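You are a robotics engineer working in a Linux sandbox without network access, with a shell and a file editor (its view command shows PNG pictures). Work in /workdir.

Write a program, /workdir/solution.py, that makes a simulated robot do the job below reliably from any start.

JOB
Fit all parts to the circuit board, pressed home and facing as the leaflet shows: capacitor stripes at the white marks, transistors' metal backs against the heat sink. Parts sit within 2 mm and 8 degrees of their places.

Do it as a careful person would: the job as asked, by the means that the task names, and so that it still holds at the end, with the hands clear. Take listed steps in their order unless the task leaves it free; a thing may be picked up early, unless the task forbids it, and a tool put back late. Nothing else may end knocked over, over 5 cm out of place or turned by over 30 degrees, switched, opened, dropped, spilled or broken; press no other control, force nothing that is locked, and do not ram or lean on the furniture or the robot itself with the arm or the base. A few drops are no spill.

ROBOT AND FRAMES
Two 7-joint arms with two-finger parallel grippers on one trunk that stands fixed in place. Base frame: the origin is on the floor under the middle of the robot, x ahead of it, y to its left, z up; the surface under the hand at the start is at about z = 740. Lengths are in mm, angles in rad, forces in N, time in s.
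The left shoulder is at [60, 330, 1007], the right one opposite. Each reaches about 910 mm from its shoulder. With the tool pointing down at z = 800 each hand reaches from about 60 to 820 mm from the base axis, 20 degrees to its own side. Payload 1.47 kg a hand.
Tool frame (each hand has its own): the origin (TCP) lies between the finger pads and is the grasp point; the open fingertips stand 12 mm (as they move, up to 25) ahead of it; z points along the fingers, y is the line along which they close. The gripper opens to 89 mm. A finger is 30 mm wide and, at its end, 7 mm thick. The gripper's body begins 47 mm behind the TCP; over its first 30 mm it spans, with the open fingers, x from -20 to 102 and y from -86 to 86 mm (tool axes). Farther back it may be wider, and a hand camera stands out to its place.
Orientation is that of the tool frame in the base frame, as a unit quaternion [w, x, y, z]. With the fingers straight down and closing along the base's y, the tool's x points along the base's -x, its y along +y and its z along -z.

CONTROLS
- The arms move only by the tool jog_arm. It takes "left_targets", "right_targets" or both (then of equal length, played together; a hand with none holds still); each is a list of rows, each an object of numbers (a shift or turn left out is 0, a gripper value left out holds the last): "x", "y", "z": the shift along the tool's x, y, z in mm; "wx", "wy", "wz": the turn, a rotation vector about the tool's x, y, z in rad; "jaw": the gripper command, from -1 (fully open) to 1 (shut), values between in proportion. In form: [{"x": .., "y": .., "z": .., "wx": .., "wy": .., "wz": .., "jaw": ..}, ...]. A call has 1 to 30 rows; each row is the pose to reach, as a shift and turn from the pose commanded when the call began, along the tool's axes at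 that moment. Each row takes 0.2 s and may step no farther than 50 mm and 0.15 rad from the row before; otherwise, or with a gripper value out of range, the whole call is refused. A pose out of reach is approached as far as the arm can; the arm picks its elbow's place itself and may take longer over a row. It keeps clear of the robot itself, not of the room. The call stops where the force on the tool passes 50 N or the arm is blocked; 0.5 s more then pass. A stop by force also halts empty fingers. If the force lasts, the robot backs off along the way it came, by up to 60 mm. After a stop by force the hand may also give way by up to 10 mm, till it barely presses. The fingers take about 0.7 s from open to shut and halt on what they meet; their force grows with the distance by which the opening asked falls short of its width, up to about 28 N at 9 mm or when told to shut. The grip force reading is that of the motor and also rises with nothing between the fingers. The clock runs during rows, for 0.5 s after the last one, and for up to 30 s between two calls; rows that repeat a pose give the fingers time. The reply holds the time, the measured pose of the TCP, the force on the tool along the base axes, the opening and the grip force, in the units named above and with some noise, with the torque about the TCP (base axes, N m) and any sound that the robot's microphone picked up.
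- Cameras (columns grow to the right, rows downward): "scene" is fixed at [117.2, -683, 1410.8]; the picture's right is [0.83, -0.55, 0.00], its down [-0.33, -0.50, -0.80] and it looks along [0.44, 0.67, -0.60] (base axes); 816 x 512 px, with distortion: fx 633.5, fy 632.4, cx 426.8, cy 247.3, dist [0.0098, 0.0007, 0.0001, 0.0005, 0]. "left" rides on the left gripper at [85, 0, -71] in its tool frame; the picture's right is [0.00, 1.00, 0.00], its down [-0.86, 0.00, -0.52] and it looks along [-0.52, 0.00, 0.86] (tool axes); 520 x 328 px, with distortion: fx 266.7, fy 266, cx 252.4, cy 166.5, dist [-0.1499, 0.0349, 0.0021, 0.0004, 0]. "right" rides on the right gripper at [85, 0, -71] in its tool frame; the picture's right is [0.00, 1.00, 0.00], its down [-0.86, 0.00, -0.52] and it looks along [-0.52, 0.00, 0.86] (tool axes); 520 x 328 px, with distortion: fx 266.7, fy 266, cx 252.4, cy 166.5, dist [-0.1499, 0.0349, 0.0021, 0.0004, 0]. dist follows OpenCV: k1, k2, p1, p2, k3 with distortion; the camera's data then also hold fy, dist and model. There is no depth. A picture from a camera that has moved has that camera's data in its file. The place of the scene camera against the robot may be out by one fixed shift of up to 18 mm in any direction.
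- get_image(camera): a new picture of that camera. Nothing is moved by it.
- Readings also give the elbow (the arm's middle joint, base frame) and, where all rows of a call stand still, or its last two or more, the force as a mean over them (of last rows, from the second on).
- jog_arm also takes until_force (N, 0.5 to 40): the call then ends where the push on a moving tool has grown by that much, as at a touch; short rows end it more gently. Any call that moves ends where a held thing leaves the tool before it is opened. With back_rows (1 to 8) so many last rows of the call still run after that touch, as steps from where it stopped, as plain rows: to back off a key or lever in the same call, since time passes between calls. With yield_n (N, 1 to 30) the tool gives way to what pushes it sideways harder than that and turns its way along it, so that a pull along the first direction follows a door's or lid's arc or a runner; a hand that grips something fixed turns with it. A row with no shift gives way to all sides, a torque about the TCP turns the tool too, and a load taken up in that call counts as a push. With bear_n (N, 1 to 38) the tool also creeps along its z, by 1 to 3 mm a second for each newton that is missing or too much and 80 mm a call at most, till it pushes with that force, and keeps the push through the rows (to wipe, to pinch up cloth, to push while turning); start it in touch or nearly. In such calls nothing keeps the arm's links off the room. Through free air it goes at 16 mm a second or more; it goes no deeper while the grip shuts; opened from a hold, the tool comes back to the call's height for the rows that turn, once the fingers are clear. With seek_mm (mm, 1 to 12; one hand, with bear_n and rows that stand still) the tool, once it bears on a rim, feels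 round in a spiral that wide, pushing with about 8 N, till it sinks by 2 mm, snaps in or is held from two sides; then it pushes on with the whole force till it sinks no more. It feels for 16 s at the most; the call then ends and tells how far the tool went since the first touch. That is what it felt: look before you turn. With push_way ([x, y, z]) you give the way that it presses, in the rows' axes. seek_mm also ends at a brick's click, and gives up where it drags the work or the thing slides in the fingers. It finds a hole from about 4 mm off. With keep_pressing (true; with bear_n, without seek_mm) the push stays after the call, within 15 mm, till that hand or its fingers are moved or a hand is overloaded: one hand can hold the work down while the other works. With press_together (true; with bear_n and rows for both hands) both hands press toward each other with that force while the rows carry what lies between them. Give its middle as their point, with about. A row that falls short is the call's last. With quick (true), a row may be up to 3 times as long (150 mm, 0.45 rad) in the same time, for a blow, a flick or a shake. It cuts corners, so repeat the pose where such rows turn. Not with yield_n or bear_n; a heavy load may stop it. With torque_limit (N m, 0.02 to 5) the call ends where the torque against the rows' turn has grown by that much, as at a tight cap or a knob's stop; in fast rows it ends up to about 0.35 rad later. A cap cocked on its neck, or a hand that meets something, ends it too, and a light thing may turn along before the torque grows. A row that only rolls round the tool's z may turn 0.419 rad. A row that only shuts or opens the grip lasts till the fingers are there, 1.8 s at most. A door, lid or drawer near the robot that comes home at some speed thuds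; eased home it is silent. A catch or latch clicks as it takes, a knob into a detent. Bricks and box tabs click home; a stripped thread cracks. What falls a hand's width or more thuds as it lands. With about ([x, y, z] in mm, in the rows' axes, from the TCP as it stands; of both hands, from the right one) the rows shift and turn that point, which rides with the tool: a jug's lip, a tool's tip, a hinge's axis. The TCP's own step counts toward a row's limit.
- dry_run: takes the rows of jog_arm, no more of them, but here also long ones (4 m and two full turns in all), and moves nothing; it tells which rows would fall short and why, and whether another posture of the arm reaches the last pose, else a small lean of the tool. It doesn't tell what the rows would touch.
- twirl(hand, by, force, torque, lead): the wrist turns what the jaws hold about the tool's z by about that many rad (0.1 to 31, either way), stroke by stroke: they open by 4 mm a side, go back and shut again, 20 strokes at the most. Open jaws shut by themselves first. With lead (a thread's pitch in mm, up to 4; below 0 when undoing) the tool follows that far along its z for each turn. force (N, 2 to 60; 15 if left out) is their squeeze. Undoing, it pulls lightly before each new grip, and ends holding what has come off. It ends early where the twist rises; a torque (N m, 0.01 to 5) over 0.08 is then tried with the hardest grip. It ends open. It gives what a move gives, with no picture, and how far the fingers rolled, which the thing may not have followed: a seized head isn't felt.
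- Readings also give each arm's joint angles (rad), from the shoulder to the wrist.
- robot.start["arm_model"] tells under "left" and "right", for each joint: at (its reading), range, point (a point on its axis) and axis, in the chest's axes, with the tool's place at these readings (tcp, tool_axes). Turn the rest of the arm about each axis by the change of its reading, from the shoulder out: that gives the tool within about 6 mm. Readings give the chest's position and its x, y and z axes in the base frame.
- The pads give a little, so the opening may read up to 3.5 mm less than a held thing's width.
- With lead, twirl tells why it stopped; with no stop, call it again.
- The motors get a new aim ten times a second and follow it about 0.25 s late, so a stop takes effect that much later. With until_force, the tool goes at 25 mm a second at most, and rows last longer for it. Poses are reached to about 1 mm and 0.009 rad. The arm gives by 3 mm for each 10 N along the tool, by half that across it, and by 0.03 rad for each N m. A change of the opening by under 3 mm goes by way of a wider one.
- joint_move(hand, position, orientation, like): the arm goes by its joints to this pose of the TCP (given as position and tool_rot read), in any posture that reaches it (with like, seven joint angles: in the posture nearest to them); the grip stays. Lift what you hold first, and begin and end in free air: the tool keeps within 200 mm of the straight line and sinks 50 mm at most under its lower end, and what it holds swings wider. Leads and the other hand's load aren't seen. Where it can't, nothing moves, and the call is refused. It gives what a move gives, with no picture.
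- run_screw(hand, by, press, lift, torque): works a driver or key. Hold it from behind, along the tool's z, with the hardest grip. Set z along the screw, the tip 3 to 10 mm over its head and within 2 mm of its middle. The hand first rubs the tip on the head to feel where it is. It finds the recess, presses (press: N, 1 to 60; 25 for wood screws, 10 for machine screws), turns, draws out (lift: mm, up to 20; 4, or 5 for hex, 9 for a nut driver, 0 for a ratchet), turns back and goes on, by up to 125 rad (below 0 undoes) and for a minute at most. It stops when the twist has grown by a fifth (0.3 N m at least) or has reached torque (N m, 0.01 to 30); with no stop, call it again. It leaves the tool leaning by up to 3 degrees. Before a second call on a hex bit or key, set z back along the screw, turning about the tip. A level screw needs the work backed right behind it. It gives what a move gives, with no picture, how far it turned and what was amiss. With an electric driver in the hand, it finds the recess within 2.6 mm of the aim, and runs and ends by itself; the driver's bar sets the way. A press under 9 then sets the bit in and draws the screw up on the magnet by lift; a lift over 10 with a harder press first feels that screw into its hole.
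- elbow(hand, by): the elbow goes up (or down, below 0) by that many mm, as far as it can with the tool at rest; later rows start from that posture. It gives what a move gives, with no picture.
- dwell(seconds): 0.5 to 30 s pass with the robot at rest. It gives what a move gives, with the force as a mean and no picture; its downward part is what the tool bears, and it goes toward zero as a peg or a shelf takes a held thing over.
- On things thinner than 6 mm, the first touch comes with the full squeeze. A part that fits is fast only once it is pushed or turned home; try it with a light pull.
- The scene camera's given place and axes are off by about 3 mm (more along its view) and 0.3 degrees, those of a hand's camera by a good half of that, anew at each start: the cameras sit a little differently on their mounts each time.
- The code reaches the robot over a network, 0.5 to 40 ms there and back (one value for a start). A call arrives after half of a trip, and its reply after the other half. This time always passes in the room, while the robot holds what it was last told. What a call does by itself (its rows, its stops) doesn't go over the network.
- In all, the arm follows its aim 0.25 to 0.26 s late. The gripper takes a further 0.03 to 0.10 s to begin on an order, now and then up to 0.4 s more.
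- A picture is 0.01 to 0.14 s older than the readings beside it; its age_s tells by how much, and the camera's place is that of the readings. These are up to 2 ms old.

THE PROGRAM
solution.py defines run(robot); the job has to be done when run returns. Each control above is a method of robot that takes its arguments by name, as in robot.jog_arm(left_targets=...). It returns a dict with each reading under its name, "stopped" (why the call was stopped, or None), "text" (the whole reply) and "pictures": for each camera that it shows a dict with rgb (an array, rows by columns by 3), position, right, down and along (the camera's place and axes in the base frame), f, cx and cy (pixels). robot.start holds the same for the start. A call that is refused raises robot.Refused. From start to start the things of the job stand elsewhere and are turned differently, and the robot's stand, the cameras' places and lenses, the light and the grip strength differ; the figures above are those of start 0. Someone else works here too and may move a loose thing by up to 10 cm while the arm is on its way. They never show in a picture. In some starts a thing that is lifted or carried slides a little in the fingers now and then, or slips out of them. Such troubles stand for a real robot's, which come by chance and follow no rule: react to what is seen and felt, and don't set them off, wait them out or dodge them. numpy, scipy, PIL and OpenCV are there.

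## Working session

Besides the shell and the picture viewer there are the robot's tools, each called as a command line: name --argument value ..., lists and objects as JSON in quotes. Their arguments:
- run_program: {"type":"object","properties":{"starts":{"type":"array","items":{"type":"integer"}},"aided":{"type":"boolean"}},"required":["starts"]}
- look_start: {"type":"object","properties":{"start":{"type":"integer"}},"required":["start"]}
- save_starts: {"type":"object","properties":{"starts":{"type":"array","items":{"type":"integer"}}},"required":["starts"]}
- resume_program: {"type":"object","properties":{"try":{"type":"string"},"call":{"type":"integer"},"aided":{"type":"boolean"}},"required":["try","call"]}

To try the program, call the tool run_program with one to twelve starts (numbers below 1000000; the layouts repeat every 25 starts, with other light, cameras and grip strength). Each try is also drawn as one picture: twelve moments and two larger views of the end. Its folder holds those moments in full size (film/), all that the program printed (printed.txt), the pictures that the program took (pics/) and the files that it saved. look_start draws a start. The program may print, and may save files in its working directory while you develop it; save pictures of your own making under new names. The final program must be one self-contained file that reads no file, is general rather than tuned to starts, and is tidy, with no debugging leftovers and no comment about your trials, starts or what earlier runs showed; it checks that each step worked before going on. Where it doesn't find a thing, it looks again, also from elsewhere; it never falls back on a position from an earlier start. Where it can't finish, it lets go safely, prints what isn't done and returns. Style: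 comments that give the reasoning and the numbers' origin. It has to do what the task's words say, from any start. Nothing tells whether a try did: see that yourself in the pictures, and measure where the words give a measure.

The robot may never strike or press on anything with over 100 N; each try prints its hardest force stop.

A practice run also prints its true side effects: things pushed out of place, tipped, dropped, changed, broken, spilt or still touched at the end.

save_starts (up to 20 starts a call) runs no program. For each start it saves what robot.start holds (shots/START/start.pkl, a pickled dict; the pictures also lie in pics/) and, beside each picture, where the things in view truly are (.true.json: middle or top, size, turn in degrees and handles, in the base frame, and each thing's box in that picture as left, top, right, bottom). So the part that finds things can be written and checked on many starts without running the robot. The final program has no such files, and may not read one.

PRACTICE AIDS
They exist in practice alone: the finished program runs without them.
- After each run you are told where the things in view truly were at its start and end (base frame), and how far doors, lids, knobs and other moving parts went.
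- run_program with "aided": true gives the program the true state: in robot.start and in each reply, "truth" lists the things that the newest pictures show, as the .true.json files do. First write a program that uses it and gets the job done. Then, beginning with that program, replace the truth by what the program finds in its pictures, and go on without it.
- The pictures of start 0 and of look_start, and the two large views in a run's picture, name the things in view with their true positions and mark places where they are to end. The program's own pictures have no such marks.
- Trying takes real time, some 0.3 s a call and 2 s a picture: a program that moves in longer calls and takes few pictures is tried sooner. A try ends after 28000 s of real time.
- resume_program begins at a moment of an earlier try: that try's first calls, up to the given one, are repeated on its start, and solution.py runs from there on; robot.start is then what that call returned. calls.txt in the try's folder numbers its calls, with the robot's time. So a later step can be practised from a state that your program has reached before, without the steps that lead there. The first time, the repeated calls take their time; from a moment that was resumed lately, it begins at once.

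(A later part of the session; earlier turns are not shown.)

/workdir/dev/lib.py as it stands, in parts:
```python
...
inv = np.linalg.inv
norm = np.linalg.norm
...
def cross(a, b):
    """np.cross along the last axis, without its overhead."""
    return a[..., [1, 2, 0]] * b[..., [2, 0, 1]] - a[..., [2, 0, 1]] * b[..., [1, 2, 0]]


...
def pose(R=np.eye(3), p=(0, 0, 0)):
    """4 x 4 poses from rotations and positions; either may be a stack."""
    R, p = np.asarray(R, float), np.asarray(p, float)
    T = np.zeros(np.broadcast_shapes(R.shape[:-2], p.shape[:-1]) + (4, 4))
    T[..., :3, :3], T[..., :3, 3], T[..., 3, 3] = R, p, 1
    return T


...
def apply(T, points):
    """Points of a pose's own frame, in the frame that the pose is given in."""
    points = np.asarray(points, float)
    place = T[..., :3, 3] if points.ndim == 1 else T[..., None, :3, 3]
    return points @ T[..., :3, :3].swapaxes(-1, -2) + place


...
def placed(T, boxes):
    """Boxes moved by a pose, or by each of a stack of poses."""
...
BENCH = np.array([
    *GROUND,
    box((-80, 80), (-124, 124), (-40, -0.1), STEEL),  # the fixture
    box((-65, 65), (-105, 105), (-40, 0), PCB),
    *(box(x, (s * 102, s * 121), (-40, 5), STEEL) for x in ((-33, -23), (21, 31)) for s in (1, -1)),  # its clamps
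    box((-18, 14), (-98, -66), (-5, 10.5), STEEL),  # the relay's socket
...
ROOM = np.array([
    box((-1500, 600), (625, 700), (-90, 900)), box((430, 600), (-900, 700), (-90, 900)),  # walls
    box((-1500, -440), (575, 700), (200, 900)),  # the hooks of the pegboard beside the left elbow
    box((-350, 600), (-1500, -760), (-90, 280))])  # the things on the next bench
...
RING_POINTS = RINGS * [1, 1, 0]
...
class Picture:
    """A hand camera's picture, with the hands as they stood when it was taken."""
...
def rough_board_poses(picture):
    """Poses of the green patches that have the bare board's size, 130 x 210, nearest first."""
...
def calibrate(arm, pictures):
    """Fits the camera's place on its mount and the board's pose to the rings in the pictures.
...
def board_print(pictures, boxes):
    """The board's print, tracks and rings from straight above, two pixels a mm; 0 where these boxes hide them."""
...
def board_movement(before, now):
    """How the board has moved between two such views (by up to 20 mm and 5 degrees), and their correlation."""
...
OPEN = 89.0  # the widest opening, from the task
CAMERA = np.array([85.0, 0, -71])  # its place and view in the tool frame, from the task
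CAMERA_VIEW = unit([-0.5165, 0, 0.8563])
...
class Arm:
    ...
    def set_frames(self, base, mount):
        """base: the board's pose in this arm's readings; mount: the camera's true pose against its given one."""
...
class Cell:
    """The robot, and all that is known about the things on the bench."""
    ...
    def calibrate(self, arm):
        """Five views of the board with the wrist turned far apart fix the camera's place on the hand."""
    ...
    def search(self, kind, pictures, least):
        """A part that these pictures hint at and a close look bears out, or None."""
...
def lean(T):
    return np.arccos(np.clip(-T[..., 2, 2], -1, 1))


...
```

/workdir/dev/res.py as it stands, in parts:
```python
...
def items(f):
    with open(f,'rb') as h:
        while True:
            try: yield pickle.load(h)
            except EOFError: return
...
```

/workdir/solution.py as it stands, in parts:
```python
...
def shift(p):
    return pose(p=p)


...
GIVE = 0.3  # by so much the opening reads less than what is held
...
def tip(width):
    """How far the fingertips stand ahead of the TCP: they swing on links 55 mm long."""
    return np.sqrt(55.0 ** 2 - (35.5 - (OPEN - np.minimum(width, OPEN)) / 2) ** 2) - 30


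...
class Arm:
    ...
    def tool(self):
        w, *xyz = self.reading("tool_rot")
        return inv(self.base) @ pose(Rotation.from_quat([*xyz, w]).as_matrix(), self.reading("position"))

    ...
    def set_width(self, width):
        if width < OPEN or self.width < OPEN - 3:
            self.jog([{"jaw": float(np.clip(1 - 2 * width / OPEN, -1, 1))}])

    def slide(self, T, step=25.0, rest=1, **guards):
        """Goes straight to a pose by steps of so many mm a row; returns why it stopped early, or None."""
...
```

```bash
cd /workdir; cat src/m3*.py; cat dev/x_dev.py
```

```text
# ---------------------------------------------------------------- pictures

class Picture:
    """A hand camera's picture, with the hands as they stood when it was taken."""

    def __init__(self, shot, arm):
        self.arm, self.shot, self.rgb = arm, shot, shot["rgb"]
        axes = Rotation.from_matrix(np.c_[shot["right"], shot["down"], shot["along"]])
        self.reported = pose(axes.as_matrix(), shot["position"])
        self.hands = np.concatenate([placed(arm.tool, hand_boxes(arm.width)[:FINGER_BOXES]),
                                     placed(arm.other.tool, hand_boxes(arm.other.width))])

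    @property
    def eye(self):
        return inv(self.arm.base) @ self.reported @ self.arm.mount

    def project(self, points, eye=None):
        """Pixels of points, by OpenCV's lens model; far outside for what is out of view."""
        eye = self.eye if eye is None else eye
        c = (points - eye[:3, 3]) @ eye[:3, :3]
        depth = np.maximum(c[..., 2], 1e-3)
        x, y = c[..., 0] / depth, c[..., 1] / depth
        r = np.minimum(x * x + y * y, 3)
        s = self.shot
        k1, k2, p1, p2, k3 = s["dist"]
        g = 1 + r * (k1 + r * (k2 + r * k3))
        u = s["cx"] + s["f"] * (x * g + 2 * p1 * x * y + p2 * (r + 2 * x * x))
        v = s["cy"] + s["fy"] * (y * g + p1 * (r + 2 * y * y) + 2 * p2 * x * y)
        return np.where(r[..., None] < 3, np.stack([u, v], -1), -1000)

    def sample(self, points, how=cv2.INTER_CUBIC):
        """The colours at a grid of points, and which of the points are in the picture."""
        at = self.project(points).astype(np.float32)
        inside = ((at > 1) & (at < np.array(self.rgb.shape[1::-1]) - 2)).all(-1)
        return cv2.remap(self.rgb, at, None, how, borderMode=cv2.BORDER_REPLICATE), inside

    def in_sight(self, points, boxes=()):
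        """Which points are in the picture and hidden neither by a hand nor by these boxes."""
        flat, eye = points.reshape(-1, 3), self.eye[:3, 3]
        depth, _ = cast(eye, unit(flat - eye), [*self.hands, *boxes])
        at = self.project(flat)
        inside = ((at > 1) & (at < np.array(self.rgb.shape[1::-1]) - 2)).all(-1)
        return (inside & (depth > norm(flat - eye, axis=1))).reshape(points.shape[:-1])


def level_grid(centre, xs, ys):
    """Points of a level plane: rows go along y, columns along x."""
    return np.asarray(centre, float) + xs[None, :, None] * X + ys[:, None, None] * Y


def colour_features(rgb):
    """Log brightness, and the logs of red and blue against green, which shade leaves alone.

    The 10 grey levels added keep the grain of dark pixels from looking like colour.
    """
    log = np.log(np.asarray(rgb, np.float32) + 10)
    return np.stack([log.mean(-1), log[..., 0] - log[..., 1], log[..., 2] - log[..., 1]], -1)


def rough_board_poses(picture):
    """Poses of the green patches that have the bare board's size, 130 x 210, nearest first."""
    xs, ys = np.arange(200, 1000, 2.0), np.arange(-500, 500, 2.0)
    rgb, inside = picture.sample(level_grid((0, 0, 0), xs, ys), cv2.INTER_LINEAR)
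    f = colour_features(rgb)
    green = (inside & (f[..., 1] < -0.15) & (f[..., 2] < -0.04)).astype(np.uint8)
    green = cv2.morphologyEx(green, cv2.MORPH_CLOSE, np.ones((3, 3), np.uint8))
    green = cv2.morphologyEx(green, cv2.MORPH_OPEN, np.ones((3, 3), np.uint8))
    found = []
    for outline in cv2.findContours(green, cv2.RETR_EXTERNAL, cv2.CHAIN_APPROX_SIMPLE)[0]:
        (i, j), sides, degrees = cv2.minAreaRect(outline)
        if abs(2 * np.sort(sides) - [130, 210]).max() < 30:
            yaw = rad((degrees + 45) % 90 - 45)
            found.append(pose(turn(yaw * Z), (xs[0] + 2 * i, ys[0] + 2 * j, 0)))
    return sorted(found, key=lambda T: T[0, 3])


def ring_pattern_shift(picture, reach=16):
    """Where the pattern of all rings lies against its expected place, to half a mm."""
    steps = np.arange(-115, 115, 0.5)
    grey = picture.sample(level_grid((0, 0, 0), steps, steps))[0][..., ::2].mean(2).astype(np.uint8)
    bright = np.clip(grey.astype(np.float32) - cv2.medianBlur(grey, 21), 0, 40)
    pattern = np.zeros_like(bright)
    for x, y, r in RINGS:
        d = np.hypot(steps[None] - x, steps[:, None] - y) / r
        pattern += np.select([d < 0.5, d < 1, d < 1.4], [-1, 1, -0.5]).astype(np.float32)
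    m = 2 * reach
    i, j = cv2.minMaxLoc(cv2.matchTemplate(bright, pattern[m:-m, m:-m], cv2.TM_CCORR))[3]
    return np.array([i - m, j - m, 0]) / 2


def find_rings(picture, offset, reach):
    """Indices and pixels of the rings that are seen within reach of their expected places."""
    step, indices, pixels = 0.125, [], []
    for k in np.flatnonzero(picture.in_sight(RING_POINTS + offset)):
        r, centre = RINGS[k, 2], RING_POINTS[k] + offset
        near, wide = np.arange(-r - 0.5, r + 0.51, step), np.arange(-r - 0.5 - reach, r + 0.51 + reach, step)
        d = np.hypot(*np.meshgrid(near, near))
        ring = cv2.GaussianBlur((0.25 + 0.75 * (d < r) - (d < r / 2)).astype(np.float32), (0, 0), 0.3 / step)
        grey = picture.sample(level_grid(centre, wide, wide))[0][..., ::2].mean(2, dtype=np.float32)
        match = cv2.matchTemplate(grey, ring, cv2.TM_CCOEFF_NORMED)
        _, best, _, (i, j) = cv2.minMaxLoc(match)
        if best > 0.65 and 0 < min(i, j) and max(i, j) < len(match) - 1:
            di, dj = ((a - c) / (2 * (a + c - 2 * best) - 1e-9)
                      for a, _, c in (match[j, i - 1:i + 2], match[j - 1:j + 2, i]))
            indices.append(k)
            pixels.append(picture.project(centre + np.array([i + di, j + dj, 0]) * step - reach * (X + Y)))
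    return np.array(indices, int), np.array(pixels).reshape(-1, 2)


def calibrate(arm, pictures):
    """Fits the camera's place on its mount and the board's pose to the rings in the pictures.

    Returns the number of pictures that agree with the result. Angles are scaled by the
    200 mm viewing distance, so that all ten unknowns are in mm. A roll of the camera looks
    much like a turn of the board; by the task it is under 0.2 degrees, so it is held small.
    """
    base, stiffness = arm.base, np.repeat([0.05, 0.4, 2.0], [4, 3, 3])

    def poses(x):
        return base @ pose(turn(x[3] / 200 * Z), x[:3]), pose(turn(x[7:] / 200), x[4:7])

    def errors(x):
        b, m = poses(x)
        return [p.project(RING_POINTS[k], inv(b) @ p.reported @ m) - at for p, k, at in seen]

    def residuals(x):
        return np.r_[np.concatenate(errors(x)).ravel() * weights, stiffness * x]

    x, seen = np.zeros(10), []
    for reach in (2.0, 1.5):
        seen = [(p, *find_rings(p, ring_pattern_shift(p) if reach == 2 else 0, reach)) for p in pictures]
        seen = [s for s in seen if len(s[1]) >= 6]
        if not seen:
            return 0
        weights = 1.0
        for _ in range(4):
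            x = gauss_newton(residuals, x, 2)
            weights = 1 / np.hypot(1, np.concatenate(errors(x)).ravel() / 0.5)
        arm.set_frames(*poses(x))
    return sum(np.median(norm(e, axis=1)) < 0.8 for e in errors(x))


def board_print(pictures, boxes):
    """The board's print, tracks and rings from straight above, two pixels a mm; 0 where these boxes hide them."""
    grid = level_grid((0, 0, 0), np.arange(-96, 96.1, 0.5), np.arange(-140, 140.1, 0.5))
    total = np.zeros(grid.shape[:2], np.float32)
    for picture in pictures:
        grey = colour_features(picture.sample(grid)[0])[..., 0]
        seen = cv2.erode(np.float32(picture.in_sight(grid[::4, ::4] + 0.5 * Z, boxes)), np.ones((3, 3), np.uint8))
        total += np.clip(grey - cv2.GaussianBlur(grey, (0, 0), 2.5), -0.15, 0.15) * cv2.resize(seen, total.shape[::-1])
    return total


def board_movement(before, now):
    """How the board has moved between two such views (by up to 20 mm and 5 degrees), and their correlation."""
    best, (rows, columns), reach = (np.eye(4), 0.0), before.shape, 40
    for degrees in np.arange(-5, 5.1, 0.25):
        turning = cv2.getRotationMatrix2D((columns // 2, rows // 2), -degrees, 1)
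        turned = cv2.warpAffine(before, turning, (columns, rows))
        match = cv2.matchTemplate(now, turned[reach:-reach, reach:-reach], cv2.TM_CCORR_NORMED)
        _, value, _, (i, j) = cv2.minMaxLoc(match)
        if value > best[1]:
            best = pose(turn(rad(degrees) * Z), np.array([i - reach, j - reach, 0]) / 2), value
    return best


def find_leaflet(pictures):
    """The pose of the leaflet's foot: pale paper just inside its outline, wood just outside."""
    foot, side = np.linspace(-200, 200, 21), np.linspace(15, 120, 8)
    inner = [(0, y, 5) for y in foot] + [(0, s * 205, z) for s in (1, -1) for z in side]
    outer = [(0, y, -6) for y in foot] + [(0, s * 217, z) for s in (1, -1) for z in side]
    points = np.array(inner + outer) @ LEAFLET_LEAN.T
    signs = np.repeat([1.0, -1.0], len(inner))
    maps = []
    for p in pictures:
        f = colour_features(cv2.blur(p.rgb, (3, 3)))
        paper = np.clip((0.3 - abs(f[..., 1]) - abs(f[..., 2])) / 0.1, -1, 1)
        maps.append(paper * (f[..., 0] > np.median(f[..., 0]) - 0.6))  # the dark fingers say nothing

    def poses(x):
        return pose(turn(x[:, 2:] / 200 * Z), np.c_[x[:, :2], np.full(len(x), TABLE)])

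    def score(x):
        at = apply(poses(x), points)
        return sum(cv2.remap(m, p.project(at).astype(np.float32), None, cv2.INTER_LINEAR) @ signs
                   for p, m in zip(pictures, maps))

    x = RANDOM.uniform((140, -300, -70), (400, 300, 70), (4000, 3))
    for spread in (25, 12, 6, 3, 1.5):
        best = x[np.argsort(-score(x))[:30]]
        x = np.r_[best, np.repeat(best, 15, 0) + RANDOM.normal(0, spread, (450, 3)) * (0.5, 2, 0.7)]
    scores = score(x)
    return poses(x)[scores.argmax()], scores.max() / len(points)


def colour_balance(pictures):
    """How a camera's colours are off, from the pink foam pads, which are large and plain."""
    steps = np.arange(-80, 81, 10.0)
    points = np.concatenate([level_grid(pad, steps, steps) for pad in FOAM_PADS])
    pink = np.concatenate([p.sample(points)[0][p.in_sight(points)] for p in pictures])
    return np.median(colour_features(pink), 0) - (5.05, 0.34, 0.05)


# ===== development logging =====
import pickle,time,traceback,os,sys
np.set_printoptions(suppress=True,precision=2,linewidth=200)
NAMES={'power transistor':'transistor','heat sink':'heat sink','capacitor':'capacitor','relay':'relay','choke coil':'choke','screw terminal':'terminal','yellow blade fuse':'yellow fuse','orange blade fuse':'orange fuse','logic card':'logic card'}
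class D: log=None; truth=[]; n=0; cell=None; fits=[]; pics=[]; depth=0; t0=time.time(); setbacks=[]; stage=[]; counts={}
import resource
D.mem=0
def L(*a):
    m=resource.getrusage(0).ru_maxrss//1024
    if m>D.mem+40: D.mem=m; a=a+(f'MEM{m}',)
    print(f"{D.cell.readings['time_s']:6.0f}",' '*len(D.stage),*a,file=D.log,flush=True)
def terr(kind,T):
    c=(kind.corners.max(0)+kind.corners.min(0))/2; b=D.cell.right.base[:3,3]
    b0=np.r_[np.round((b[:2]-[45,11])/50)*50+[45,11],770.]
    ts=[t for t in D.truth if NAMES.get(t['name'])==kind.name]
    if not ts: return ''
    t=min(ts,key=lambda t:norm(apply(T,c)+b0-t['centre'])); best=None
    for W in kind.ways:
        R=(T@W)[:3,:3]@turn(-np.pi/2*Z)
        e=(np.degrees(np.arctan2(R[1,0],R[0,0]))-t['yaw']+180)%360-180,np.degrees(np.arccos(np.clip(R[2,2],-1,1)))-t['tilt']
        if best is None or abs(e[0])<abs(best[0]): best=e
    return f"ERR{(apply(T,c)+b0-t['centre']).round(1)} yaw{best[0]:.0f} tilt{best[1]:.0f}({t['tilt']})"
def fs(f): return f"q{f.quality:.2f} c{f.colour:.2f}{f.colours.round(1)} o{f.outline:.2f} lead{min(9999,getattr(f,'lead',0)):.0f}"
def dp(kind,A,B): return f"d{(apply(A,kind.middle)-apply(B,kind.middle)).round(1)} {np.degrees(angle(inv(A)@B)):.1f}deg"
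def wrap(owner,name,before=None,after=None):
    g=globals(); f=getattr(owner,name) if owner else g[name]
    def w(*a,**k):
        if before: L(name,before(*a,**k))
        D.stage.append(name); D.counts[name]=D.counts.get(name,0)+1
        try: r=f(*a,**k)
        except Setback as e:
            if not hasattr(e,'seen'): e.seen=1; L('SETBACK',e); D.setbacks.append(f"{D.now}@{D.cell.readings['time_s']:.0f} {name}: {e}")
            raise
        finally: D.stage.pop()
        if after:
            s=after(r,*a,**k)
            if s: L('=',name,s)
        return r
    setattr(owner,name,w) if owner else g.__setitem__(name,w)
D.now='survey'
def save_state(cell,tag):
    st=cell.robot.start
    with open('states.pkl','ab') as f: pickle.dump(dict(tag=tag,n=D.n,arms={a.side:(a.base,a.mount,a.balance,a.parked) for a in cell.arms},leaflet=cell.leaflet,unexplored=cell.unexplored,
        parts=[(p.kind.name,p.pose,p.home) for p in cell.parts],start={'arm_model':st['arm_model'],'chest axes':st['chest axes'],'chest position':st['chest position'],'pictures':{'scene':{'position':st['pictures']['scene']['position']}}},readings={k:v for k,v in cell.readings.items() if k not in('pictures','truth','arm_model')}),f)
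def _fill(cell,kind,home):
    r=_fill2(cell,kind,home); save_state(cell,D.now); return r+f" call {D.n}"
def _fill2(cell,kind,home): D.now=f"{kind.name}{[id(h) for h in kind.homes].index(id(home))+1}"; return f"######## {D.now} cpu {time.process_time():.0f} real {time.time()-D.t0:.0f}"
def gdesc(g): return f"w{g.width:.1f} cost{g.cost:.1f} z{g.pose[:3,2].round(1)} y{g.pose[:3,1].round(1)} tip{apply(g.pose,tip(g.width)*Z).round(1)}"
wrap(None,'fill',_fill)
wrap(Cell,'survey'); wrap(Cell,'look_at',lambda c,p,l:f"{p.kind.name} {p.middle.round()} z{p.pose[:3,2]}")
wrap(Cell,'next_part'); wrap(Cell,'search',lambda c,k,p,l:f'{k.name} {len(p)} pictures {l}'); wrap(Cell,'take_stock',None,lambda r,c,p:' '.join(['MISSING']+[k.name for k in c.kinds if len(k.homes)>sum(x.kind is k for x in c.parts)])); wrap(Plan,'best_pick'); wrap(Cell,'overview',lambda c,a,*s:a.side)
wrap(None,'find_leaflet',None,lambda r,p:f"{r[0][:3,3].round()} {r[1]:.2f}")
wrap(None,'locate',None,lambda r,k,*a,**kw:None if 'find_parts' in D.stage else 'none' if r is None else f"{k.name} {fs(r)} {dp(k,r.pose,kw['seeds'][0])} {terr(k,r.pose)}")
_FP=find_parts
def find_parts(*a,**k):
    g=_FP(*a,**k)
    while True:
        D.stage.append('find_parts')
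        try: x=next(g,None)
        finally: D.stage.pop()
        if x is None: return
        L('found',f"{x.kind.name} {x.middle.round()} {terr(x.kind,x.pose)}"); yield x
_R=refine
def refine(kind,T,views,*a,**k):
    r=_R(kind,T,views,*a,**k)
    if D.stage[-1:]==['check_fitted']: L('there',fs(Fit(kind,*r)),dp(kind,r[0],T))
    return r
wrap(None,'pick_up',lambda a,p,g:f"{a.side} {gdesc(g)} lean{np.degrees(lean(p.pose@g.pose)):.0f}")
wrap(None,'pull_free')
def _bm(r,*a):
    fx=[(t['centre'][:2],t['yaw']) for t in D.truth if 'fixt' in t['name']]; m=norm(apply(r[0],RING_POINTS)-RING_POINTS,axis=1).max()
    if m>2 and r[1]>0.25: D.setbacks.append(f"BOARD@{D.cell.readings['time_s']:.0f}{r[0][:2,3]}")
    return f"{r[0][:2,3]} {np.degrees(r[0][1,0]):.2f}deg m{m:.1f} v{r[1]:.2f} {D.stage[-1]} {fx}"
wrap(None,'board_movement',None,_bm)
wrap(None,'still_there',None,lambda r,*a:f"{r} {fs(D.lastfit)}")
wrap(None,'close_on',None,lambda r,a,T,w:f"width {a.width} of {w} off {(inv(T)@a.tool)[:3,3].round(1)}")
wrap(None,'inspect',lambda a:a.side,lambda r,a:terr(a.held.kind,a.tool@a.grip))
wrap(None,'fit_in_hand',None,lambda r,k,g,l,w,v,j:f"{fs(r)} {dp(k,r.pose,g)} w{w:.1f} y{r.pose[1,:3]}")
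wrap(None,'hand_over',lambda a,g,P:f"from {a.side} {gdesc(g)} at {P[:3,3].round()}")
wrap(None,'press_home',lambda a,g:f"{a.side} lean{np.degrees(lean(g@inv(a.grip))):.0f}",lambda r,a,g:f"{r} {(inv(g)@a.tool@a.grip)[:3,3].round(1)} {np.degrees(angle(inv(g)@a.tool@a.grip)):.1f}deg")
for n in ('let_go','lay_down','recover','check_fitted','press_on','shove','wiggle'): wrap(None,n,lambda *a,**k:'')
_F=Fit.__init__
def _fi(s,*a): _F(s,*a); D.lastfit=s
Fit.__init__=_fi
_V=View.__init__
def _vi(s,picture,*a,**k): _V(s,picture,*a,**k); s.made=(picture.n,a,k)
View.__init__=_vi
_B=best_fit
def best_fit(kind,T,views,*a,**k):
    r=_B(kind,T,views,*a,**k)
    if 'find_parts' not in D.stage:
        with open('fits.pkl','ab') as f: pickle.dump(dict(kind=kind.name,now=D.now,stage=list(D.stage),t=D.cell.readings['time_s'],seed=(a[0][0] if len(a[0]) else T[0]),views=[v.made for v in views],pose=r.pose,text=fs(r),widths=[a.width for a in D.cell.arms],truth=D.truth),f)
    return r
def _photo(self):
    r=D.cell.robot.get_image(camera=self.side); D.n+=1; p=Picture(r['pictures'][self.side],self); p.n=D.n
    old=[t for t in D.truth if not any(u['name']==t['name'] and (norm(np.subtract(u['centre'],t['centre']))<12) for u in r.get('truth',[]))]
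    D.truth=(old if D.now=='survey' else [])+list(r.get('truth',[]))
    with open('pics.pkl','ab') as f: pickle.dump(dict(n=D.n,side=self.side,shot={k:v for k,v in p.shot.items() if k!='rgb'},hands=p.hands,tool=self.tool,base=self.base,mount=self.mount,balance=self.balance,stage=list(D.stage),now=D.now,truth=r.get('truth',[])),f)
    return p
Arm.photograph=_photo
_C=Cell.command
LIMIT=3600; REAL=5400
def _cmd(self,name,**k):
    if self.readings['time_s']>LIMIT or time.time()-D.t0>REAL: raise RuntimeError('too long')
    try: r=_C(self,name,**k)
    except NoWay as e: L('REFUSED',name,str(e)[:170],*([getattr(self,k['hand']).joints,np.array(k['like']),bool(getattr(self,k['hand']).held)] if 'like' in k else [])); raise
    except Setback:
        D.n+=1; r=self.readings; L(f"#{D.n}",name,'DROP',[g.round() for g in self.gone.values()],[a.width for a in self.arms],str(r['stopped'])[:60]); raise
    except self.robot.Refused as e: L('REFUSED',name,str(e)[:170],*([getattr(self,k['hand']).joints,np.array(k['like']),bool(getattr(self,k['hand']).held)] if 'like' in k else [])); raise
    D.n+=1; s='left' if 'left_targets' in k or k.get('hand')=='left' else 'right'
    if name=='joint_move' and abs(np.array(r[s+'_joint angles'])-k['like']).max()>0.4: L('POSTURE',s,np.array(r[s+'_joint angles']),np.array(k['like'])); D.setbacks.append('POSTURE')
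    heard=[l for l in r['text'].split('\n') if 'heard' in l]
    if r['stopped'] or heard or D.stage[-1:] in(['press_home'],['press_on'],['shove']) or 'bear_n' in k:
        a=getattr(self,s); L(f"#{D.n}",name,s,'F',r[s+'_force'],*(['M',r[s+'_moment'],k.get('bear_n'),'seek'*('seek_mm' in k)] if 'bear_n' in k else []),'w',a.width,(a.tool@a.grip)[:3,3].round(1) if a.held else a.tool[:3,3].round(1),*heard,str(r['stopped'] or '').replace('the force on the tool changed by as much as was asked; the commanded pose now lies on the row\'s line, as far along as the tool got','FORCE')[:260])
    return r
Cell.command=_cmd
_I=Cell.__init__
def _ci(s,robot): _I(s,robot); D.cell=s
Cell.__init__=_ci
_run=run
STATE=None
def resumed(robot):
    import base64
    S=pickle.loads(base64.b64decode(STATE)); robot.start={**S['readings'],**S['start']}; D.n=S['n']
    def survey(cell):
        K={k.name:k for k in cell.kinds}; cell.bench=np.r_[BENCH,ROOM]; cell.leaflet=S['leaflet']; cell.unexplored=S['unexplored']
        for a in cell.arms: b,m,a.balance,a.parked=S['arms'][a.side]; a.set_frames(b,m)
        for name,T,home in S['parts']:
            p=Part(K[name],T); cell.parts.append(p)
            if home is not None: p.home=[h for h in K[name].homes if np.allclose(h,home)][0]
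    Cell.survey=survey; Cell.follow_board=lambda *a:None
    global fill; f=fill; left=[STOP_AFTER]
    def fill(cell,kind,home):
        if any(p.home is home for p in cell.parts) or left[0]<=0: return None
        left[0]-=1; return f(cell,kind,home)
def run(robot):
    D.log=open('log.txt','w')
    if STATE: resumed(robot)
    try: _run(robot)
    except Exception: print(traceback.format_exc()[-900:]); print(traceback.format_exc(),file=D.log,flush=True)
    import resource
    print('sim',round(D.cell.readings['time_s']),'real',round(time.time()-D.t0),'cpu',round(time.process_time()),'MB',resource.getrusage(0).ru_maxrss//1024,'calls',D.n,'insp',D.counts.get('inspect'),'|',' | '.join(D.setbacks)[:900])
```

```bash
cd /workdir; ls shots | tr '\n' ' '; cat > dev/offl.py <<'E'
# rebuilds the calibration of an unlogged try from its pictures
import sys,glob,os,cv2,json,pickle,numpy as np
sys.path.insert(0,'/workdir/dev')
from lib import *
import lib
np.set_printoptions(suppress=True,precision=2,linewidth=200)
def load(d):
    class R: start=pickle.load(open('/workdir/shots/1/start.pkl','rb'))
    cell=Cell(R); cell.readings=dict(R.start)
    calls=[l.split() for l in open(d+'/calls.txt')]; gi=[(int(c[0]),float(c[1]),calls[i-1][-1]) for i,c in enumerate(calls) if c[-1]=='get_image']
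    f=sorted(glob.glob(d+'/pics/*.png'),key=lambda p:int(os.path.basename(p).split('_')[0])); f=[p for p in f if not os.path.basename(p).startswith('000_')]
    C=pose(np.c_[Y,np.cross(CAMERA_VIEW,Y),CAMERA_VIEW],CAMERA)
    def pic(i,width=OPEN):
        s=json.load(open(f[i][:-4]+'.json')); s['rgb']=cv2.imread(f[i])[...,::-1].copy(); a=cell.left if 'left' in f[i] else cell.right
        T=pose(Rotation.from_matrix(np.c_[s['right'],s['down'],s['along']]).as_matrix(),s['position'])@inv(C)
        *xyz,w=Rotation.from_matrix(T[:3,:3]).as_quat()
        cell.readings.update({a.side+'_tool_rot':[w,*xyz],a.side+'_position':T[:3,3],a.side+'_gripper_width':width,a.other.side+'_position':[0,0,3000]})
        p=Picture(s,a); p.call,p.t,p.prev=gi[i]; p.tool=a.tool; return p
    p=pic(0); board=rough_board_poses(p)[0]
    for a in cell.arms: a.set_frames(a.base@board,a.mount)
    cell.bench=np.concatenate([BENCH,ROOM]); ob=[]
    for a in (p.arm,p.arm.other):
        k=[i for i in range(1,40) if a.side in f[i]][:5]; ps=[pic(i) for i in k]; n=calibrate(a,ps); ob+=ps
        print(a.side,n,a.base[:3,3],np.degrees(a.base[1,0]).round(2))
    cell.bare_board=board_print(ob,BENCH); cell.of_board=ob
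    return cell,pic,gi,f
if __name__=='__main__':
    cell,pic,gi,f=load(sys.argv[1])
    full=np.concatenate([BENCH]+[placed(h,k.boxes) for k in cell.kinds for h in k.homes])
    homes=[(k.name+str(i+1),apply(h,k.middle),placed(h,k.boxes)) for k in cell.kinds for i,h in enumerate(k.homes)]
    def aim(p):
        e=p.eye; d=[norm(np.cross(m-e[:3,3],e[:3,2])) for n,m,b in homes]; return int(np.argmin(d)) if min(d)<7 else None
    i=29
    while i<len(gi):
        if gi[i][2]=='jog_arm':
            ps=[pic(i,8)]; j=int(np.argmin([norm((m-apply(ps[0].tool,25*Z))[:2]) for n,m,b in homes])); tag='MISS'
        else:
            j=aim(pic(i))
            if j is None or i+2>=len(gi) or aim(pic(i+1))!=j or aim(pic(i+2))!=j: i+=1; continue
            ps=[pic(i+k) for k in range(3)]; tag='look'
        T,v=board_movement(cell.bare_board,board_print(ps,np.concatenate([BENCH]+[b for n,m,b in homes[:j+(tag=='look')]])))
        print(f"c{ps[0].call} {ps[0].t:.0f}s {ps[0].arm.side[0]} {tag} {homes[j][0]} {T[:2,3]} {np.degrees(T[1,0]):.2f} m{norm(apply(T,RING_POINTS)-RING_POINTS,axis=1).max():.1f} here{(apply(T,homes[j][1])-homes[j][1])[:2].round(1)} v{v:.2f}"+(f" lean{np.degrees(lean(ps[0].tool)):.0f}" if tag=='MISS' else ''),flush=True)
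        i+=len(ps)
E
export OMP_NUM_THREADS=1 OPENBLAS_NUM_THREADS=1; nproc; time python3 dev/offl.py runs/034_start217
```

```text
0 1 10 11 12 13 14 15 16 17 18 19 2 20 21 22 23 24 3 4 5 6 7 8 9 1
right 5 [545.5  -37.1  770.01] 0.07
left 5 [545.59 -39.56 768.65] 0.12
c98 157s l look transistor1 [0. 0.] 0.00 m0.0 here[0. 0.] v0.82
c137 222s r look transistor2 [ 0.  -0.5] 0.00 m0.5 here[ 0.  -0.5] v0.79
c180 294s r look transistor3 [0. 0.] 0.00 m0.0 here[0. 0.] v0.80
c223 365s r look transistor4 [0. 0.] 0.00 m0.0 here[0. 0.] v0.67
c272 453s r look heat sink1 [0. 0.] 0.00 m0.0 here[0. 0.] v0.72
c317 526s r MISS capacitor1 [ 0.5 -0.5] 0.00 m0.7 here[ 0.5 -0.5] v0.35 lean1
c346 583s l look capacitor1 [0. 0.] 0.00 m0.0 here[0. 0.] v0.70
c418 716s l look capacitor2 [0. 0.] 0.00 m0.0 here[0. 0.] v0.65
c487 839s r look capacitor3 [0.5 0. ] 0.00 m0.5 here[0.5 0. ] v0.53
c539 957s r look relay1 [0. 0.] 0.00 m0.0 here[0. 0.] v0.48
c609 1078s r look choke1 [0. 0.] 0.00 m0.0 here[0. 0.] v0.49
c679 1208s l look terminal1 [0. 0.] 0.00 m0.0 here[0. 0.] v0.36
c748 1318s l look terminal2 [0. 0.] -0.25 m0.5 here[0.2 0.2] v0.37
c823 1447s r look yellow fuse1 [ 0.  -0.5] 0.00 m0.5 here[ 0.  -0.5] v0.27
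c894 1592s r look orange fuse1 [0. 0.] -0.25 m0.5 here[-0.2  0.2] v0.29
c912 1626s l MISS orange fuse1 [-1.  0.] -0.50 m1.6 here[-1.4  0.4] v0.26 lean0
c944 1696s l MISS orange fuse1 [-1.  0.] -0.50 m1.6 here[-1.4  0.4] v0.26 lean2
c976 1766s l MISS orange fuse1 [-1.   0.5] -0.50 m1.6 here[-1.4  0.9] v0.25 lean2
c1007 1835s l MISS orange fuse1 [-1.  0.] -0.50 m1.6 here[-1.4  0.4] v0.24 lean2
c1039 1915s r look orange fuse1 [-1.   0.5] -0.50 m1.6 here[-1.4  0.9] v0.33
c1083 2012s l MISS terminal2 [-1.  1.] -0.75 m1.9 here[-0.4  1.7] v0.26 lean2
real	0m12.237s
user	0m11.180s
sys	0m0.516s
```

```bash
cd /workdir; export OMP_NUM_THREADS=1 OPENBLAS_NUM_THREADS=1; for d in runs/033_start20* runs/034_start21[0-6]; do python3 dev/offl.py $d > /tmp/offl_$(basename $d).txt 2>&1; echo "== $(basename $d) looks: $(grep look /tmp/offl_$(basename $d).txt | grep -o ' m[0-9.]*' | tr -d ' m' | tr '\n' ' ')"; grep -v "look\|^left\|^right" /tmp/offl_$(basename $d).txt | tail -12; done
```

```text
== 033_start200 looks: 0.5 0.0 0.9 1.3 0.5 1.2 0.5 0.5 0.7 0.0 0.7 0.8 0.5 1.1 0.5 
== 033_start201 looks: 0.5 0.5 0.5 1.5 1.3 0.0 0.0 0.7 0.0 0.7 1.0 0.8 0.8 0.0 0.5 1.1 
== 033_start202 looks: 0.9 0.5 0.5 0.0 0.0 0.8 0.0 0.0 0.0 0.5 0.5 0.5 0.5 0.5 0.5 0.0 0.0 
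== 033_start203 looks: 0.8 0.0 0.5 0.0 0.5 0.5 0.0 0.0 0.5 0.5 0.8 0.5 0.8 0.0 0.0 
== 033_start204 looks: 0.5 0.5 0.5 0.7 1.1 0.8 0.5 0.5 0.7 0.7 0.5 0.8 0.7 0.7 0.5 0.0 
== 033_start205 looks: 0.0 1.0 1.1 0.5 1.5 0.5 0.8 0.8 0.5 1.1 0.9 0.5 0.5 0.5 0.5 0.5 0.0 0.5 0.5 
== 033_start206 looks: 0.5 0.0 0.0 0.5 0.0 0.5 0.5 0.0 0.5 0.5 0.5 0.5 0.5 0.5 0.8 
== 033_start207 looks: 0.5 0.0 0.0 0.0 0.5 0.5 0.5 0.5 0.7 0.8 0.5 0.7 0.7 0.5 0.5 
== 033_start208 looks: 0.0 0.5 0.7 0.9 0.5 0.0 0.5 0.0 0.5 1.1 0.0 0.5 0.7 1.1 0.8 
== 033_start209 looks: 0.5 0.0 0.0 0.0 0.8 0.0 0.0 0.0 0.7 0.5 0.0 0.0 0.8 0.8 0.5 0.5 
== 034_start210 looks: 0.0 0.0 0.5 0.0 0.5 0.0 4.3 0.0 0.0 0.5 0.5 0.0 1.2 0.0 0.8 0.0 0.5 
== 034_start211 looks: 0.0 0.0 0.0 0.5 0.5 0.8 0.0 0.8 1.1 0.5 0.0 0.8 0.8 0.5 0.5 
== 034_start212 looks: 0.0 0.0 0.0 0.9 0.0 0.5 0.5 0.0 0.0 0.5 0.8 0.0 3.4 4.2 3.9 
c839 1468s r MISS yellow fuse1 [0. 0.] -0.25 m0.5 here[-0.4  0.2] v0.20 lean33
c913 1619s l MISS yellow fuse1 [-3.   1.5] -1.50 m4.7 here[-5.2  2.8] v0.22 lean19
== 034_start213 looks: 0.5 0.0 0.5 0.5 0.5 0.0 0.5 0.0 0.5 1.1 0.5 0.5 0.5 0.8 0.9 0.5 0.5 
c1340 2320s r MISS yellow fuse1 [0.5 0. ] -0.25 m0.9 here[0.1 0.2] v0.26 lean2
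== 034_start214 looks: 0.0 0.0 0.0 0.5 0.0 0.5 0.0 0.5 0.5 0.0 0.5 0.5 0.7 0.5 0.5 
== 034_start215 looks: 0.0 0.5 0.0 0.5 0.5 0.8 0.5 0.0 0.0 0.5 0.0 0.7 0.5 0.5 0.0 0.5 0.7 0.7 
c532 883s r MISS capacitor2 [ 0.  -0.5] -0.25 m0.8 here[ 0.2 -0.5] v0.51 lean1
== 034_start216 looks: 0.0 0.0 0.0 0.0 0.5 0.5 0.0 0.8 0.8 0.5 0.0 0.5 0.9 0.5 0.5 
c891 1508s r MISS yellow fuse1 [0. 0.] -0.25 m0.5 here[-0.4  0.2] v0.25 lean1
```

```bash
cd /workdir; cat > /tmp/st.py <<'E'
import glob,re,collections
C=collections.Counter()
for f in sorted(glob.glob('/workdir/runs/02[2-9]_*/log.txt')+glob.glob('/workdir/runs/03[01]_*/log.txt')):
    now=None; blk=None
    for l in open(f):
        m=re.search(r'######## (.*?\d) cpu',l)
        if m: now=m[1]
        if re.match(r'\s*\d+\s+press_home',l): blk=[l]
        elif blk is not None:
            blk.append(l)
            if '= press_home' in l or 'SETBACK' in l:
                if any(k in now for k in('fuse','card','relay')):
                    n=sum(' seek ' in b for b in blk); snap=any('snap' in b for b in blk); lean=int(re.search(r'lean(\d+)',blk[0])[1])
                    C[now[:-1].split()[-1],n,snap]+=1
                    if n>=2 or not snap: print(f[14:26],blk[0].split()[0],now,'lean',lean,'seeks',n,'snap',snap,l.strip()[-50:])
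                blk=None
print(sorted(C.items()))
E
python3 /tmp/st.py
python3 - <<'E'
import glob
for d in sorted(glob.glob('/workdir/runs/03[34]_*')):
    c=[l.split() for l in open(d+'/calls.txt')]
    print(d[-3:],[(b[0],round(float(b[1])-float(a[1]))) for a,b in zip(c,c[1:]) if b[-1]=='jog_arm' and float(b[1])-float(a[1])>6])
E
```

```text
022_start31/ 318 orange fuse1 lean 1 seeks 0 snap False 332   = press_home False [-0.3  0.  52.6] 0.2deg
022_start34/ 189 yellow fuse1 lean 0 seeks 1 snap False 220   = press_home False [10.4 -3.2 51.4] 2.2deg
022_start47/ 84 relay1 lean 44 seeks 1 snap False 120   = press_home True [-3.4  1.2  0.9] 8.5deg
022_start47/ 495 logic card1 lean 1 seeks 1 snap False 526   = press_home False [ 9.6  0.4 52.5] 2.6deg
023_start31/ 472 logic card1 lean 0 seeks 1 snap False 501   = press_home True [ 0.7 -0.4  0.5] 5.0deg
023_start34/ 329 orange fuse1 lean 0 seeks 2 snap False 386   = press_home False [ 3.3 -3.1 52.7] 4.5deg
023_start5/l 394 logic card1 lean 0 seeks 0 snap False 408   = press_home False [ 0.8  0.5 51.3] 0.3deg
023_start5/l 424 logic card1 lean 7 seeks 0 snap False 440   = press_home False [ 0.5  1.3 52. ] 0.6deg
023_start5/l 455 logic card1 lean 13 seeks 0 snap False 482   = press_home True [-0.4  1.3 -6.9] 3.7deg
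024_start105 1634 relay1 lean 1 seeks 0 snap False 1642    SETBACK it slipped out of the fingers
024_start110 840 relay1 lean 2 seeks 0 snap False 851   = press_home False [ 0.8 -0.2 52.7] 0.2deg
024_start111 1985 yellow fuse1 lean 1 seeks 0 snap False 1997   = press_home False [-0.4 -0.3 52.6] 0.5deg
024_start111 2010 yellow fuse1 lean 1 seeks 2 snap True 2055   = press_home True [-1.8 -2.6 -1.6] 3.0deg
024_start112 919 relay1 lean 0 seeks 2 snap True 967   = press_home True [-1.6  1.   1.4] 1.8deg
026_start102 2078 yellow fuse1 lean 32 seeks 1 snap False 2098    SETBACK it slipped out of the fingers
026_start103 933 relay1 lean 1 seeks 2 snap True 974   = press_home True [-0.5 -1.4  3.2] 1.9deg
026_start103 1719 logic card1 lean 0 seeks 2 snap False 1770   = press_home True [0.2 1.7 1.8] 2.1deg
026_start108 1540 logic card1 lean 0 seeks 0 snap False 1564   = press_home True [ 0.1  1.8 -1.2] 0.9deg
026_start109 874 relay1 lean 15 seeks 2 snap False 922   = press_home True [ 2.3 -0.8  6.8] 1.7deg
026_start113 1600 orange fuse1 lean 15 seeks 2 snap True 1641   = press_home True [ 3.9 -1.2  3.3] 5.8deg
026_start114 1499 yellow fuse1 lean 1 seeks 2 snap False 48   = press_home False [  3.4 -12.   52.5] 3.2deg
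031_start121 2538 yellow fuse1 lean 27 seeks 2 snap True 2572   = press_home True [-1.7 -0.4  4.6] 2.9deg
031_start125 1633 logic card1 lean 0 seeks 1 snap False 1677   = press_home True [0.8 1.1 0.5] 2.6deg
[(('card', 0, False), 4), (('card', 0, True), 25), (('card', 1, False), 3), (('card', 1, True), 13), (('card', 2, False), 1), (('fuse', 0, False), 2), (('fuse', 0, True), 53), (('fuse', 1, False), 2), (('fuse', 1, True), 30), (('fuse', 2, False), 2), (('fuse', 2, True), 3), (('relay', 0, False), 2), (('relay', 0, True), 19), (('relay', 1, False), 1), (('relay', 1, True), 20), (('relay', 2, False), 1), (('relay', 2, True), 2)]
200 [('384', 7), ('500', 6)]
201 [('397', 8), ('446', 17), ('504', 16), ('812', 17), ('910', 17), ('911', 17)]
202 []
203 [('280', 8), ('496', 7), ('822', 17)]
204 [('94', 9), ('176', 9), ('332', 8), ('405', 7), ('481', 11), ('529', 8), ('721', 7), ('1003', 17), ('1004', 10)]
205 [('753', 17), ('928', 8)]
206 [('177', 9), ('262', 7)]
207 [('349', 8), ('438', 7), ('511', 10), ('656', 8), ('990', 17)]
208 [('95', 6), ('136', 7), ('263', 6), ('335', 11), ('474', 9), ('788', 17), ('789', 12)]
209 [('327', 7), ('513', 17), ('514', 12)]
210 [('359', 7), ('591', 11), ('678', 17), ('679', 12)]
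211 [('439', 8), ('490', 11), ('563', 17), ('564', 12)]
212 [('286', 13), ('431', 7), ('547', 17), ('831', 17), ('832', 9), ('859', 17), ('860', 9)]
213 [('155', 8), ('272', 12), ('355', 6), ('483', 12), ('576', 14), ('677', 6), ('747', 8), ('919', 17), ('1078', 7), ('1329', 17)]
214 [('136', 9), ('356', 16), ('521', 16)]
215 [('342', 8), ('424', 7), ('655', 13), ('779', 15)]
216 [('327', 9), ('401', 9), ('543', 17), ('544', 14), ('880', 17), ('909', 17), ('910', 9)]
217 [('93', 17), ('260', 8), ('311', 8), ('334', 7), ('406', 16), ('524', 17), ('525', 17), ('597', 6), ('667', 7), ('882', 17), ('883', 12), ('911', 7), ('933', 17), ('965', 17), ('996', 17), ('1026', 17), ('1027', 14), ('1077', 17), ('1078', 7), ('1102', 17), ('1103', 8)]
```

```bash
cd /workdir; export OMP_NUM_THREADS=1 OPENBLAS_NUM_THREADS=1; cat dev/build.py; cat > /tmp/mk.py <<'E'
import sys,base64,pickle
sys.path.insert(0,'/workdir/dev')
from offl import *
cell,pic,gi,f=load('/workdir/runs/034_start217'); st=cell.robot.start
S=dict(arms={a.side:(a.base,a.mount) for a in cell.arms},start={k:st[k] for k in('arm_model','chest axes','chest position')})
open('/workdir/dev/x_card.py','w').write('''
import pickle,base64
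np.set_printoptions(suppress=True,precision=2,linewidth=200)
S=pickle.loads(base64.b64decode(%r))
def run(robot):
    robot.start={**robot.start,**S['start']}
    cell=Cell(robot)
    for a in cell.arms: a.set_frames(*S['arms'][a.side])
    arm=cell.left
    def tell(tag):
        r=cell.readings
        tr=[t for c in('left','scene') for t in robot.get_image(camera=c).get('truth',[]) if 'card' in t['name'] or 'fixt' in t['name']]
        print(tag,r['time_s'],'tip',apply(arm.tool,tip(arm.width)*Z),'lean',np.degrees(lean(arm.tool)).round(1),'F',r['left_force'],'w',arm.width,str(r.get('stopped'))[:50],[l for l in r['text'].split('\\n') if 'heard' in l],{t['name'][:6]:(t['centre'],t['yaw'],t['tilt']) for t in tr})
    tell('begin')
    arm.set_width(arm.width+GIVE+8); tell('opened')
    arm.slide(arm.tool@shift(-60*Z),12,until_force=16); tell('up')
'''%base64.b64encode(pickle.dumps(S)).decode())
E
python3 /tmp/mk.py; python3 dev/build.py x_card.py; tail -3 solution.py | cut -c1-150
```

```text
import sys,glob
src=''.join(open(f).read() for f in sorted(glob.glob('/workdir/src/m*.py')))
open('/workdir/dev/lib.py','w').write(src)
extra=''.join(open('/workdir/dev/'+f).read() for f in sys.argv[1:])
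open('/workdir/solution.py','w').write(src+extra)
right 5 [545.5  -37.1  770.01] 0.07
left 5 [545.59 -39.56 768.65] 0.12
    tell('begin')
    arm.set_width(arm.width+GIVE+8); tell('opened')
    arm.slide(arm.tool@shift(-60*Z),12,until_force=16); tell('up')
```

resume_program --try "034_start217" --call 1109 --aided true

```text
start 217: the program ran to its end; ended at 2082 s after 8 calls; force stops 0; side effects: none; picture: runs/035_start217/film.png
truly, at the start (base frame, mm): power transistor middle [540.0, 286.0, 771.0], turned -90.0 degrees; power transistor middle [540.0, 238.0, 771.0], turned -90.0 degrees; power transistor middle [540.0, 190.0, 771.0], turned 90.0 degrees; power transistor middle [540.0, 142.0, 771.0], turned -90.0 degrees; heat sink middle [610.0, 211.0, 778.0], turned -90.0 degrees; capacitor middle [605.0, -229.0, 776.0], turned -90.0 degrees; capacitor middle [714.0, -306.0, 759.0], turned -108.0 degrees; capacitor middle [650.0, -456.0, 753.0], turned -144.0 degrees; choke coil middle [397.0, -353.0, 759.0], turned 146.0 degrees; relay middle [661.0, -233.0, 768.0], turned 2.0 degrees; screw terminal middle [384.0, 70.0, 758.0], turned -31.0 degrees; screw terminal middle [379.0, 171.0, 758.0], turned -13.0 degrees; logic card middle [474.0, 146.0, 772.0], turned -90.0 degrees; orange blade fuse middle [703.0, -364.0, 744.0], turned -3.0 degrees; yellow blade fuse middle [365.0, -152.0, 755.0], turned -52.0 degrees; circuit board fixture middle [545.0, -39.0, 766.0], turned -90.0 degrees
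truly, at the end (base frame, mm): power transistor middle [582.0, -93.0, 778.0], turned -91.0 degrees; power transistor middle [583.0, -57.0, 778.0], turned -91.0 degrees; power transistor middle [583.0, 15.0, 778.0], turned -91.0 degrees; power transistor middle [583.0, -21.0, 778.0], turned -91.0 degrees; heat sink middle [596.0, -39.0, 785.0], turned -91.0 degrees; capacitor middle [543.0, 42.0, 783.0], turned -91.0 degrees; capacitor middle [543.0, 2.0, 783.0], turned -91.0 degrees; capacitor middle [542.0, -38.0, 783.0], turned -91.0 degrees; choke coil middle [542.0, -78.0, 781.0], turned 89.0 degrees; relay middle [541.0, -120.0, 788.0], turned -91.0 degrees; screw terminal middle [493.0, 10.0, 776.0], turned -91.0 degrees; screw terminal middle [493.0, 47.0, 776.0], turned -91.0 degrees; logic card middle [461.0, -29.0, 765.0], turned -89.0 degrees; orange blade fuse middle [494.0, -82.0, 786.0], turned -91.0 degrees; yellow blade fuse middle [493.0, -121.0, 786.0], turned 89.0 degrees; circuit board fixture middle [544.0, -38.0, 766.0], turned -91.0 degrees
begin 2077.2 tip [-68.04  33.09  18.09] lean 2.1 F [0.5, 0.1, -0.4] w 1.5 stopped in row 5 (left hand): the force on the too [] {'logic ': ([477.0, -29.0, 785.0], -91.0, 1)}
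opened 2079.0 tip [-68.33  32.73  17.94] lean 1.9 F [-1.3, -0.7, 0.3] w 9.4 None [] {'logic ': ([475.0, -29.0, 784.0], -90.0, 7)}
up 2082.2 tip [-69.44  31.34  76.31] lean 1.9 F [-0.8, -0.2, -1.0] w 10.2 None [] {'logic ': ([461.0, -29.0, 765.0], -89.0, 144), 'circui': ([544.0, -38.0, 766.0], -91.0, 0)}
```

```bash
cd /workdir; export OMP_NUM_THREADS=1 OPENBLAS_NUM_THREADS=1; diff -r src /tmp/src_033 && echo same; python3 dev/build.py; cmp solution.py /tmp/solution_033.py && echo restored
python3 - <<'E'
import glob,re,numpy as np
R=[]
for f in sorted(glob.glob('/workdir/runs/02[4-9]_*/log.txt')+glob.glob('/workdir/runs/03[01]_*/log.txt')):
    blk=None; now=''
    for l in open(f):
        m=re.search(r'######## (.*?\d) cpu',l)
        if m: now=m[1]
        if re.match(r'\s*\d+\s+press_home',l): blk=[l]
        elif blk is not None:
            blk.append(l)
            if '= press_home' in l:
                v=np.array(re.search(r'\[(.*?)\]',l)[1].split(),float); R.append((round(float(np.hypot(*v[:2])),1),any('snap' in b for b in blk),now,f[14:26])); blk=None
print(len(R)); print(sorted(R)[::-1][:22])
E
grep -n "follow_board" src/*.py; cat dev/ed.py
```

```text
same
restored
505
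[(21.3, False, 'transistor4', '026_start106'), (16.4, False, 'transistor4', '024_start107'), (14.5, False, 'capacitor1', '031_start131'), (14.3, False, 'transistor4', '024_start124'), (12.5, False, 'yellow fuse1', '026_start114'), (9.6, False, 'transistor4', '024_start111'), (7.1, False, 'transistor4', '031_start118'), (7.0, False, 'terminal2', '031_start131'), (6.0, False, 'transistor3', '026_start106'), (5.5, False, 'transistor3', '024_start105'), (5.3, True, 'transistor3', '026_start106'), (5.1, True, 'heat sink1', '026_start102'), (4.1, True, 'orange fuse1', '026_start113'), (4.1, False, 'transistor3', '026_start106'), (3.9, True, 'capacitor1', '026_start116'), (3.7, False, 'capacitor1', '024_start104'), (3.5, True, 'yellow fuse1', '026_start116'), (3.5, True, 'capacitor2', '024_start105'), (3.4, True, 'heat sink1', '024_start111'), (3.4, False, 'transistor1', '026_start106'), (3.4, False, 'heat sink1', '031_start121'), (3.3, True, 'capacitor2', '031_start125')]
src/m6_cell.py:126:    def follow_board(self, pictures):
src/m8_job.py:78:        arm.cell.follow_board([arm.photograph()])
src/m8_job.py:320:    cell.follow_board([arm.photograph()])
src/m8_job.py:464:        cell.follow_board(pictures)
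def sub(f,*pairs):
    f=__import__('glob').glob('/workdir/src/'+f+'*.py')[0] if f[0]=='m' else '/workdir/dev/'+f
    s=open(f).read()
    for a,b in pairs:
        assert s.count(a)==1,(f,a,s.count(a))
        s=s.replace(a,b)
    open(f,'w').write(s)
def between(f,start,end,new):
    f=__import__('glob').glob('/workdir/src/'+f+'*.py')[0] if f[0]=='m' else '/workdir/dev/'+f
    s=open(f).read(); a=s.index(start); b=s.index(end,a) if end else len(s)
    open(f,'w').write(s[:a]+new+s[b:])
```

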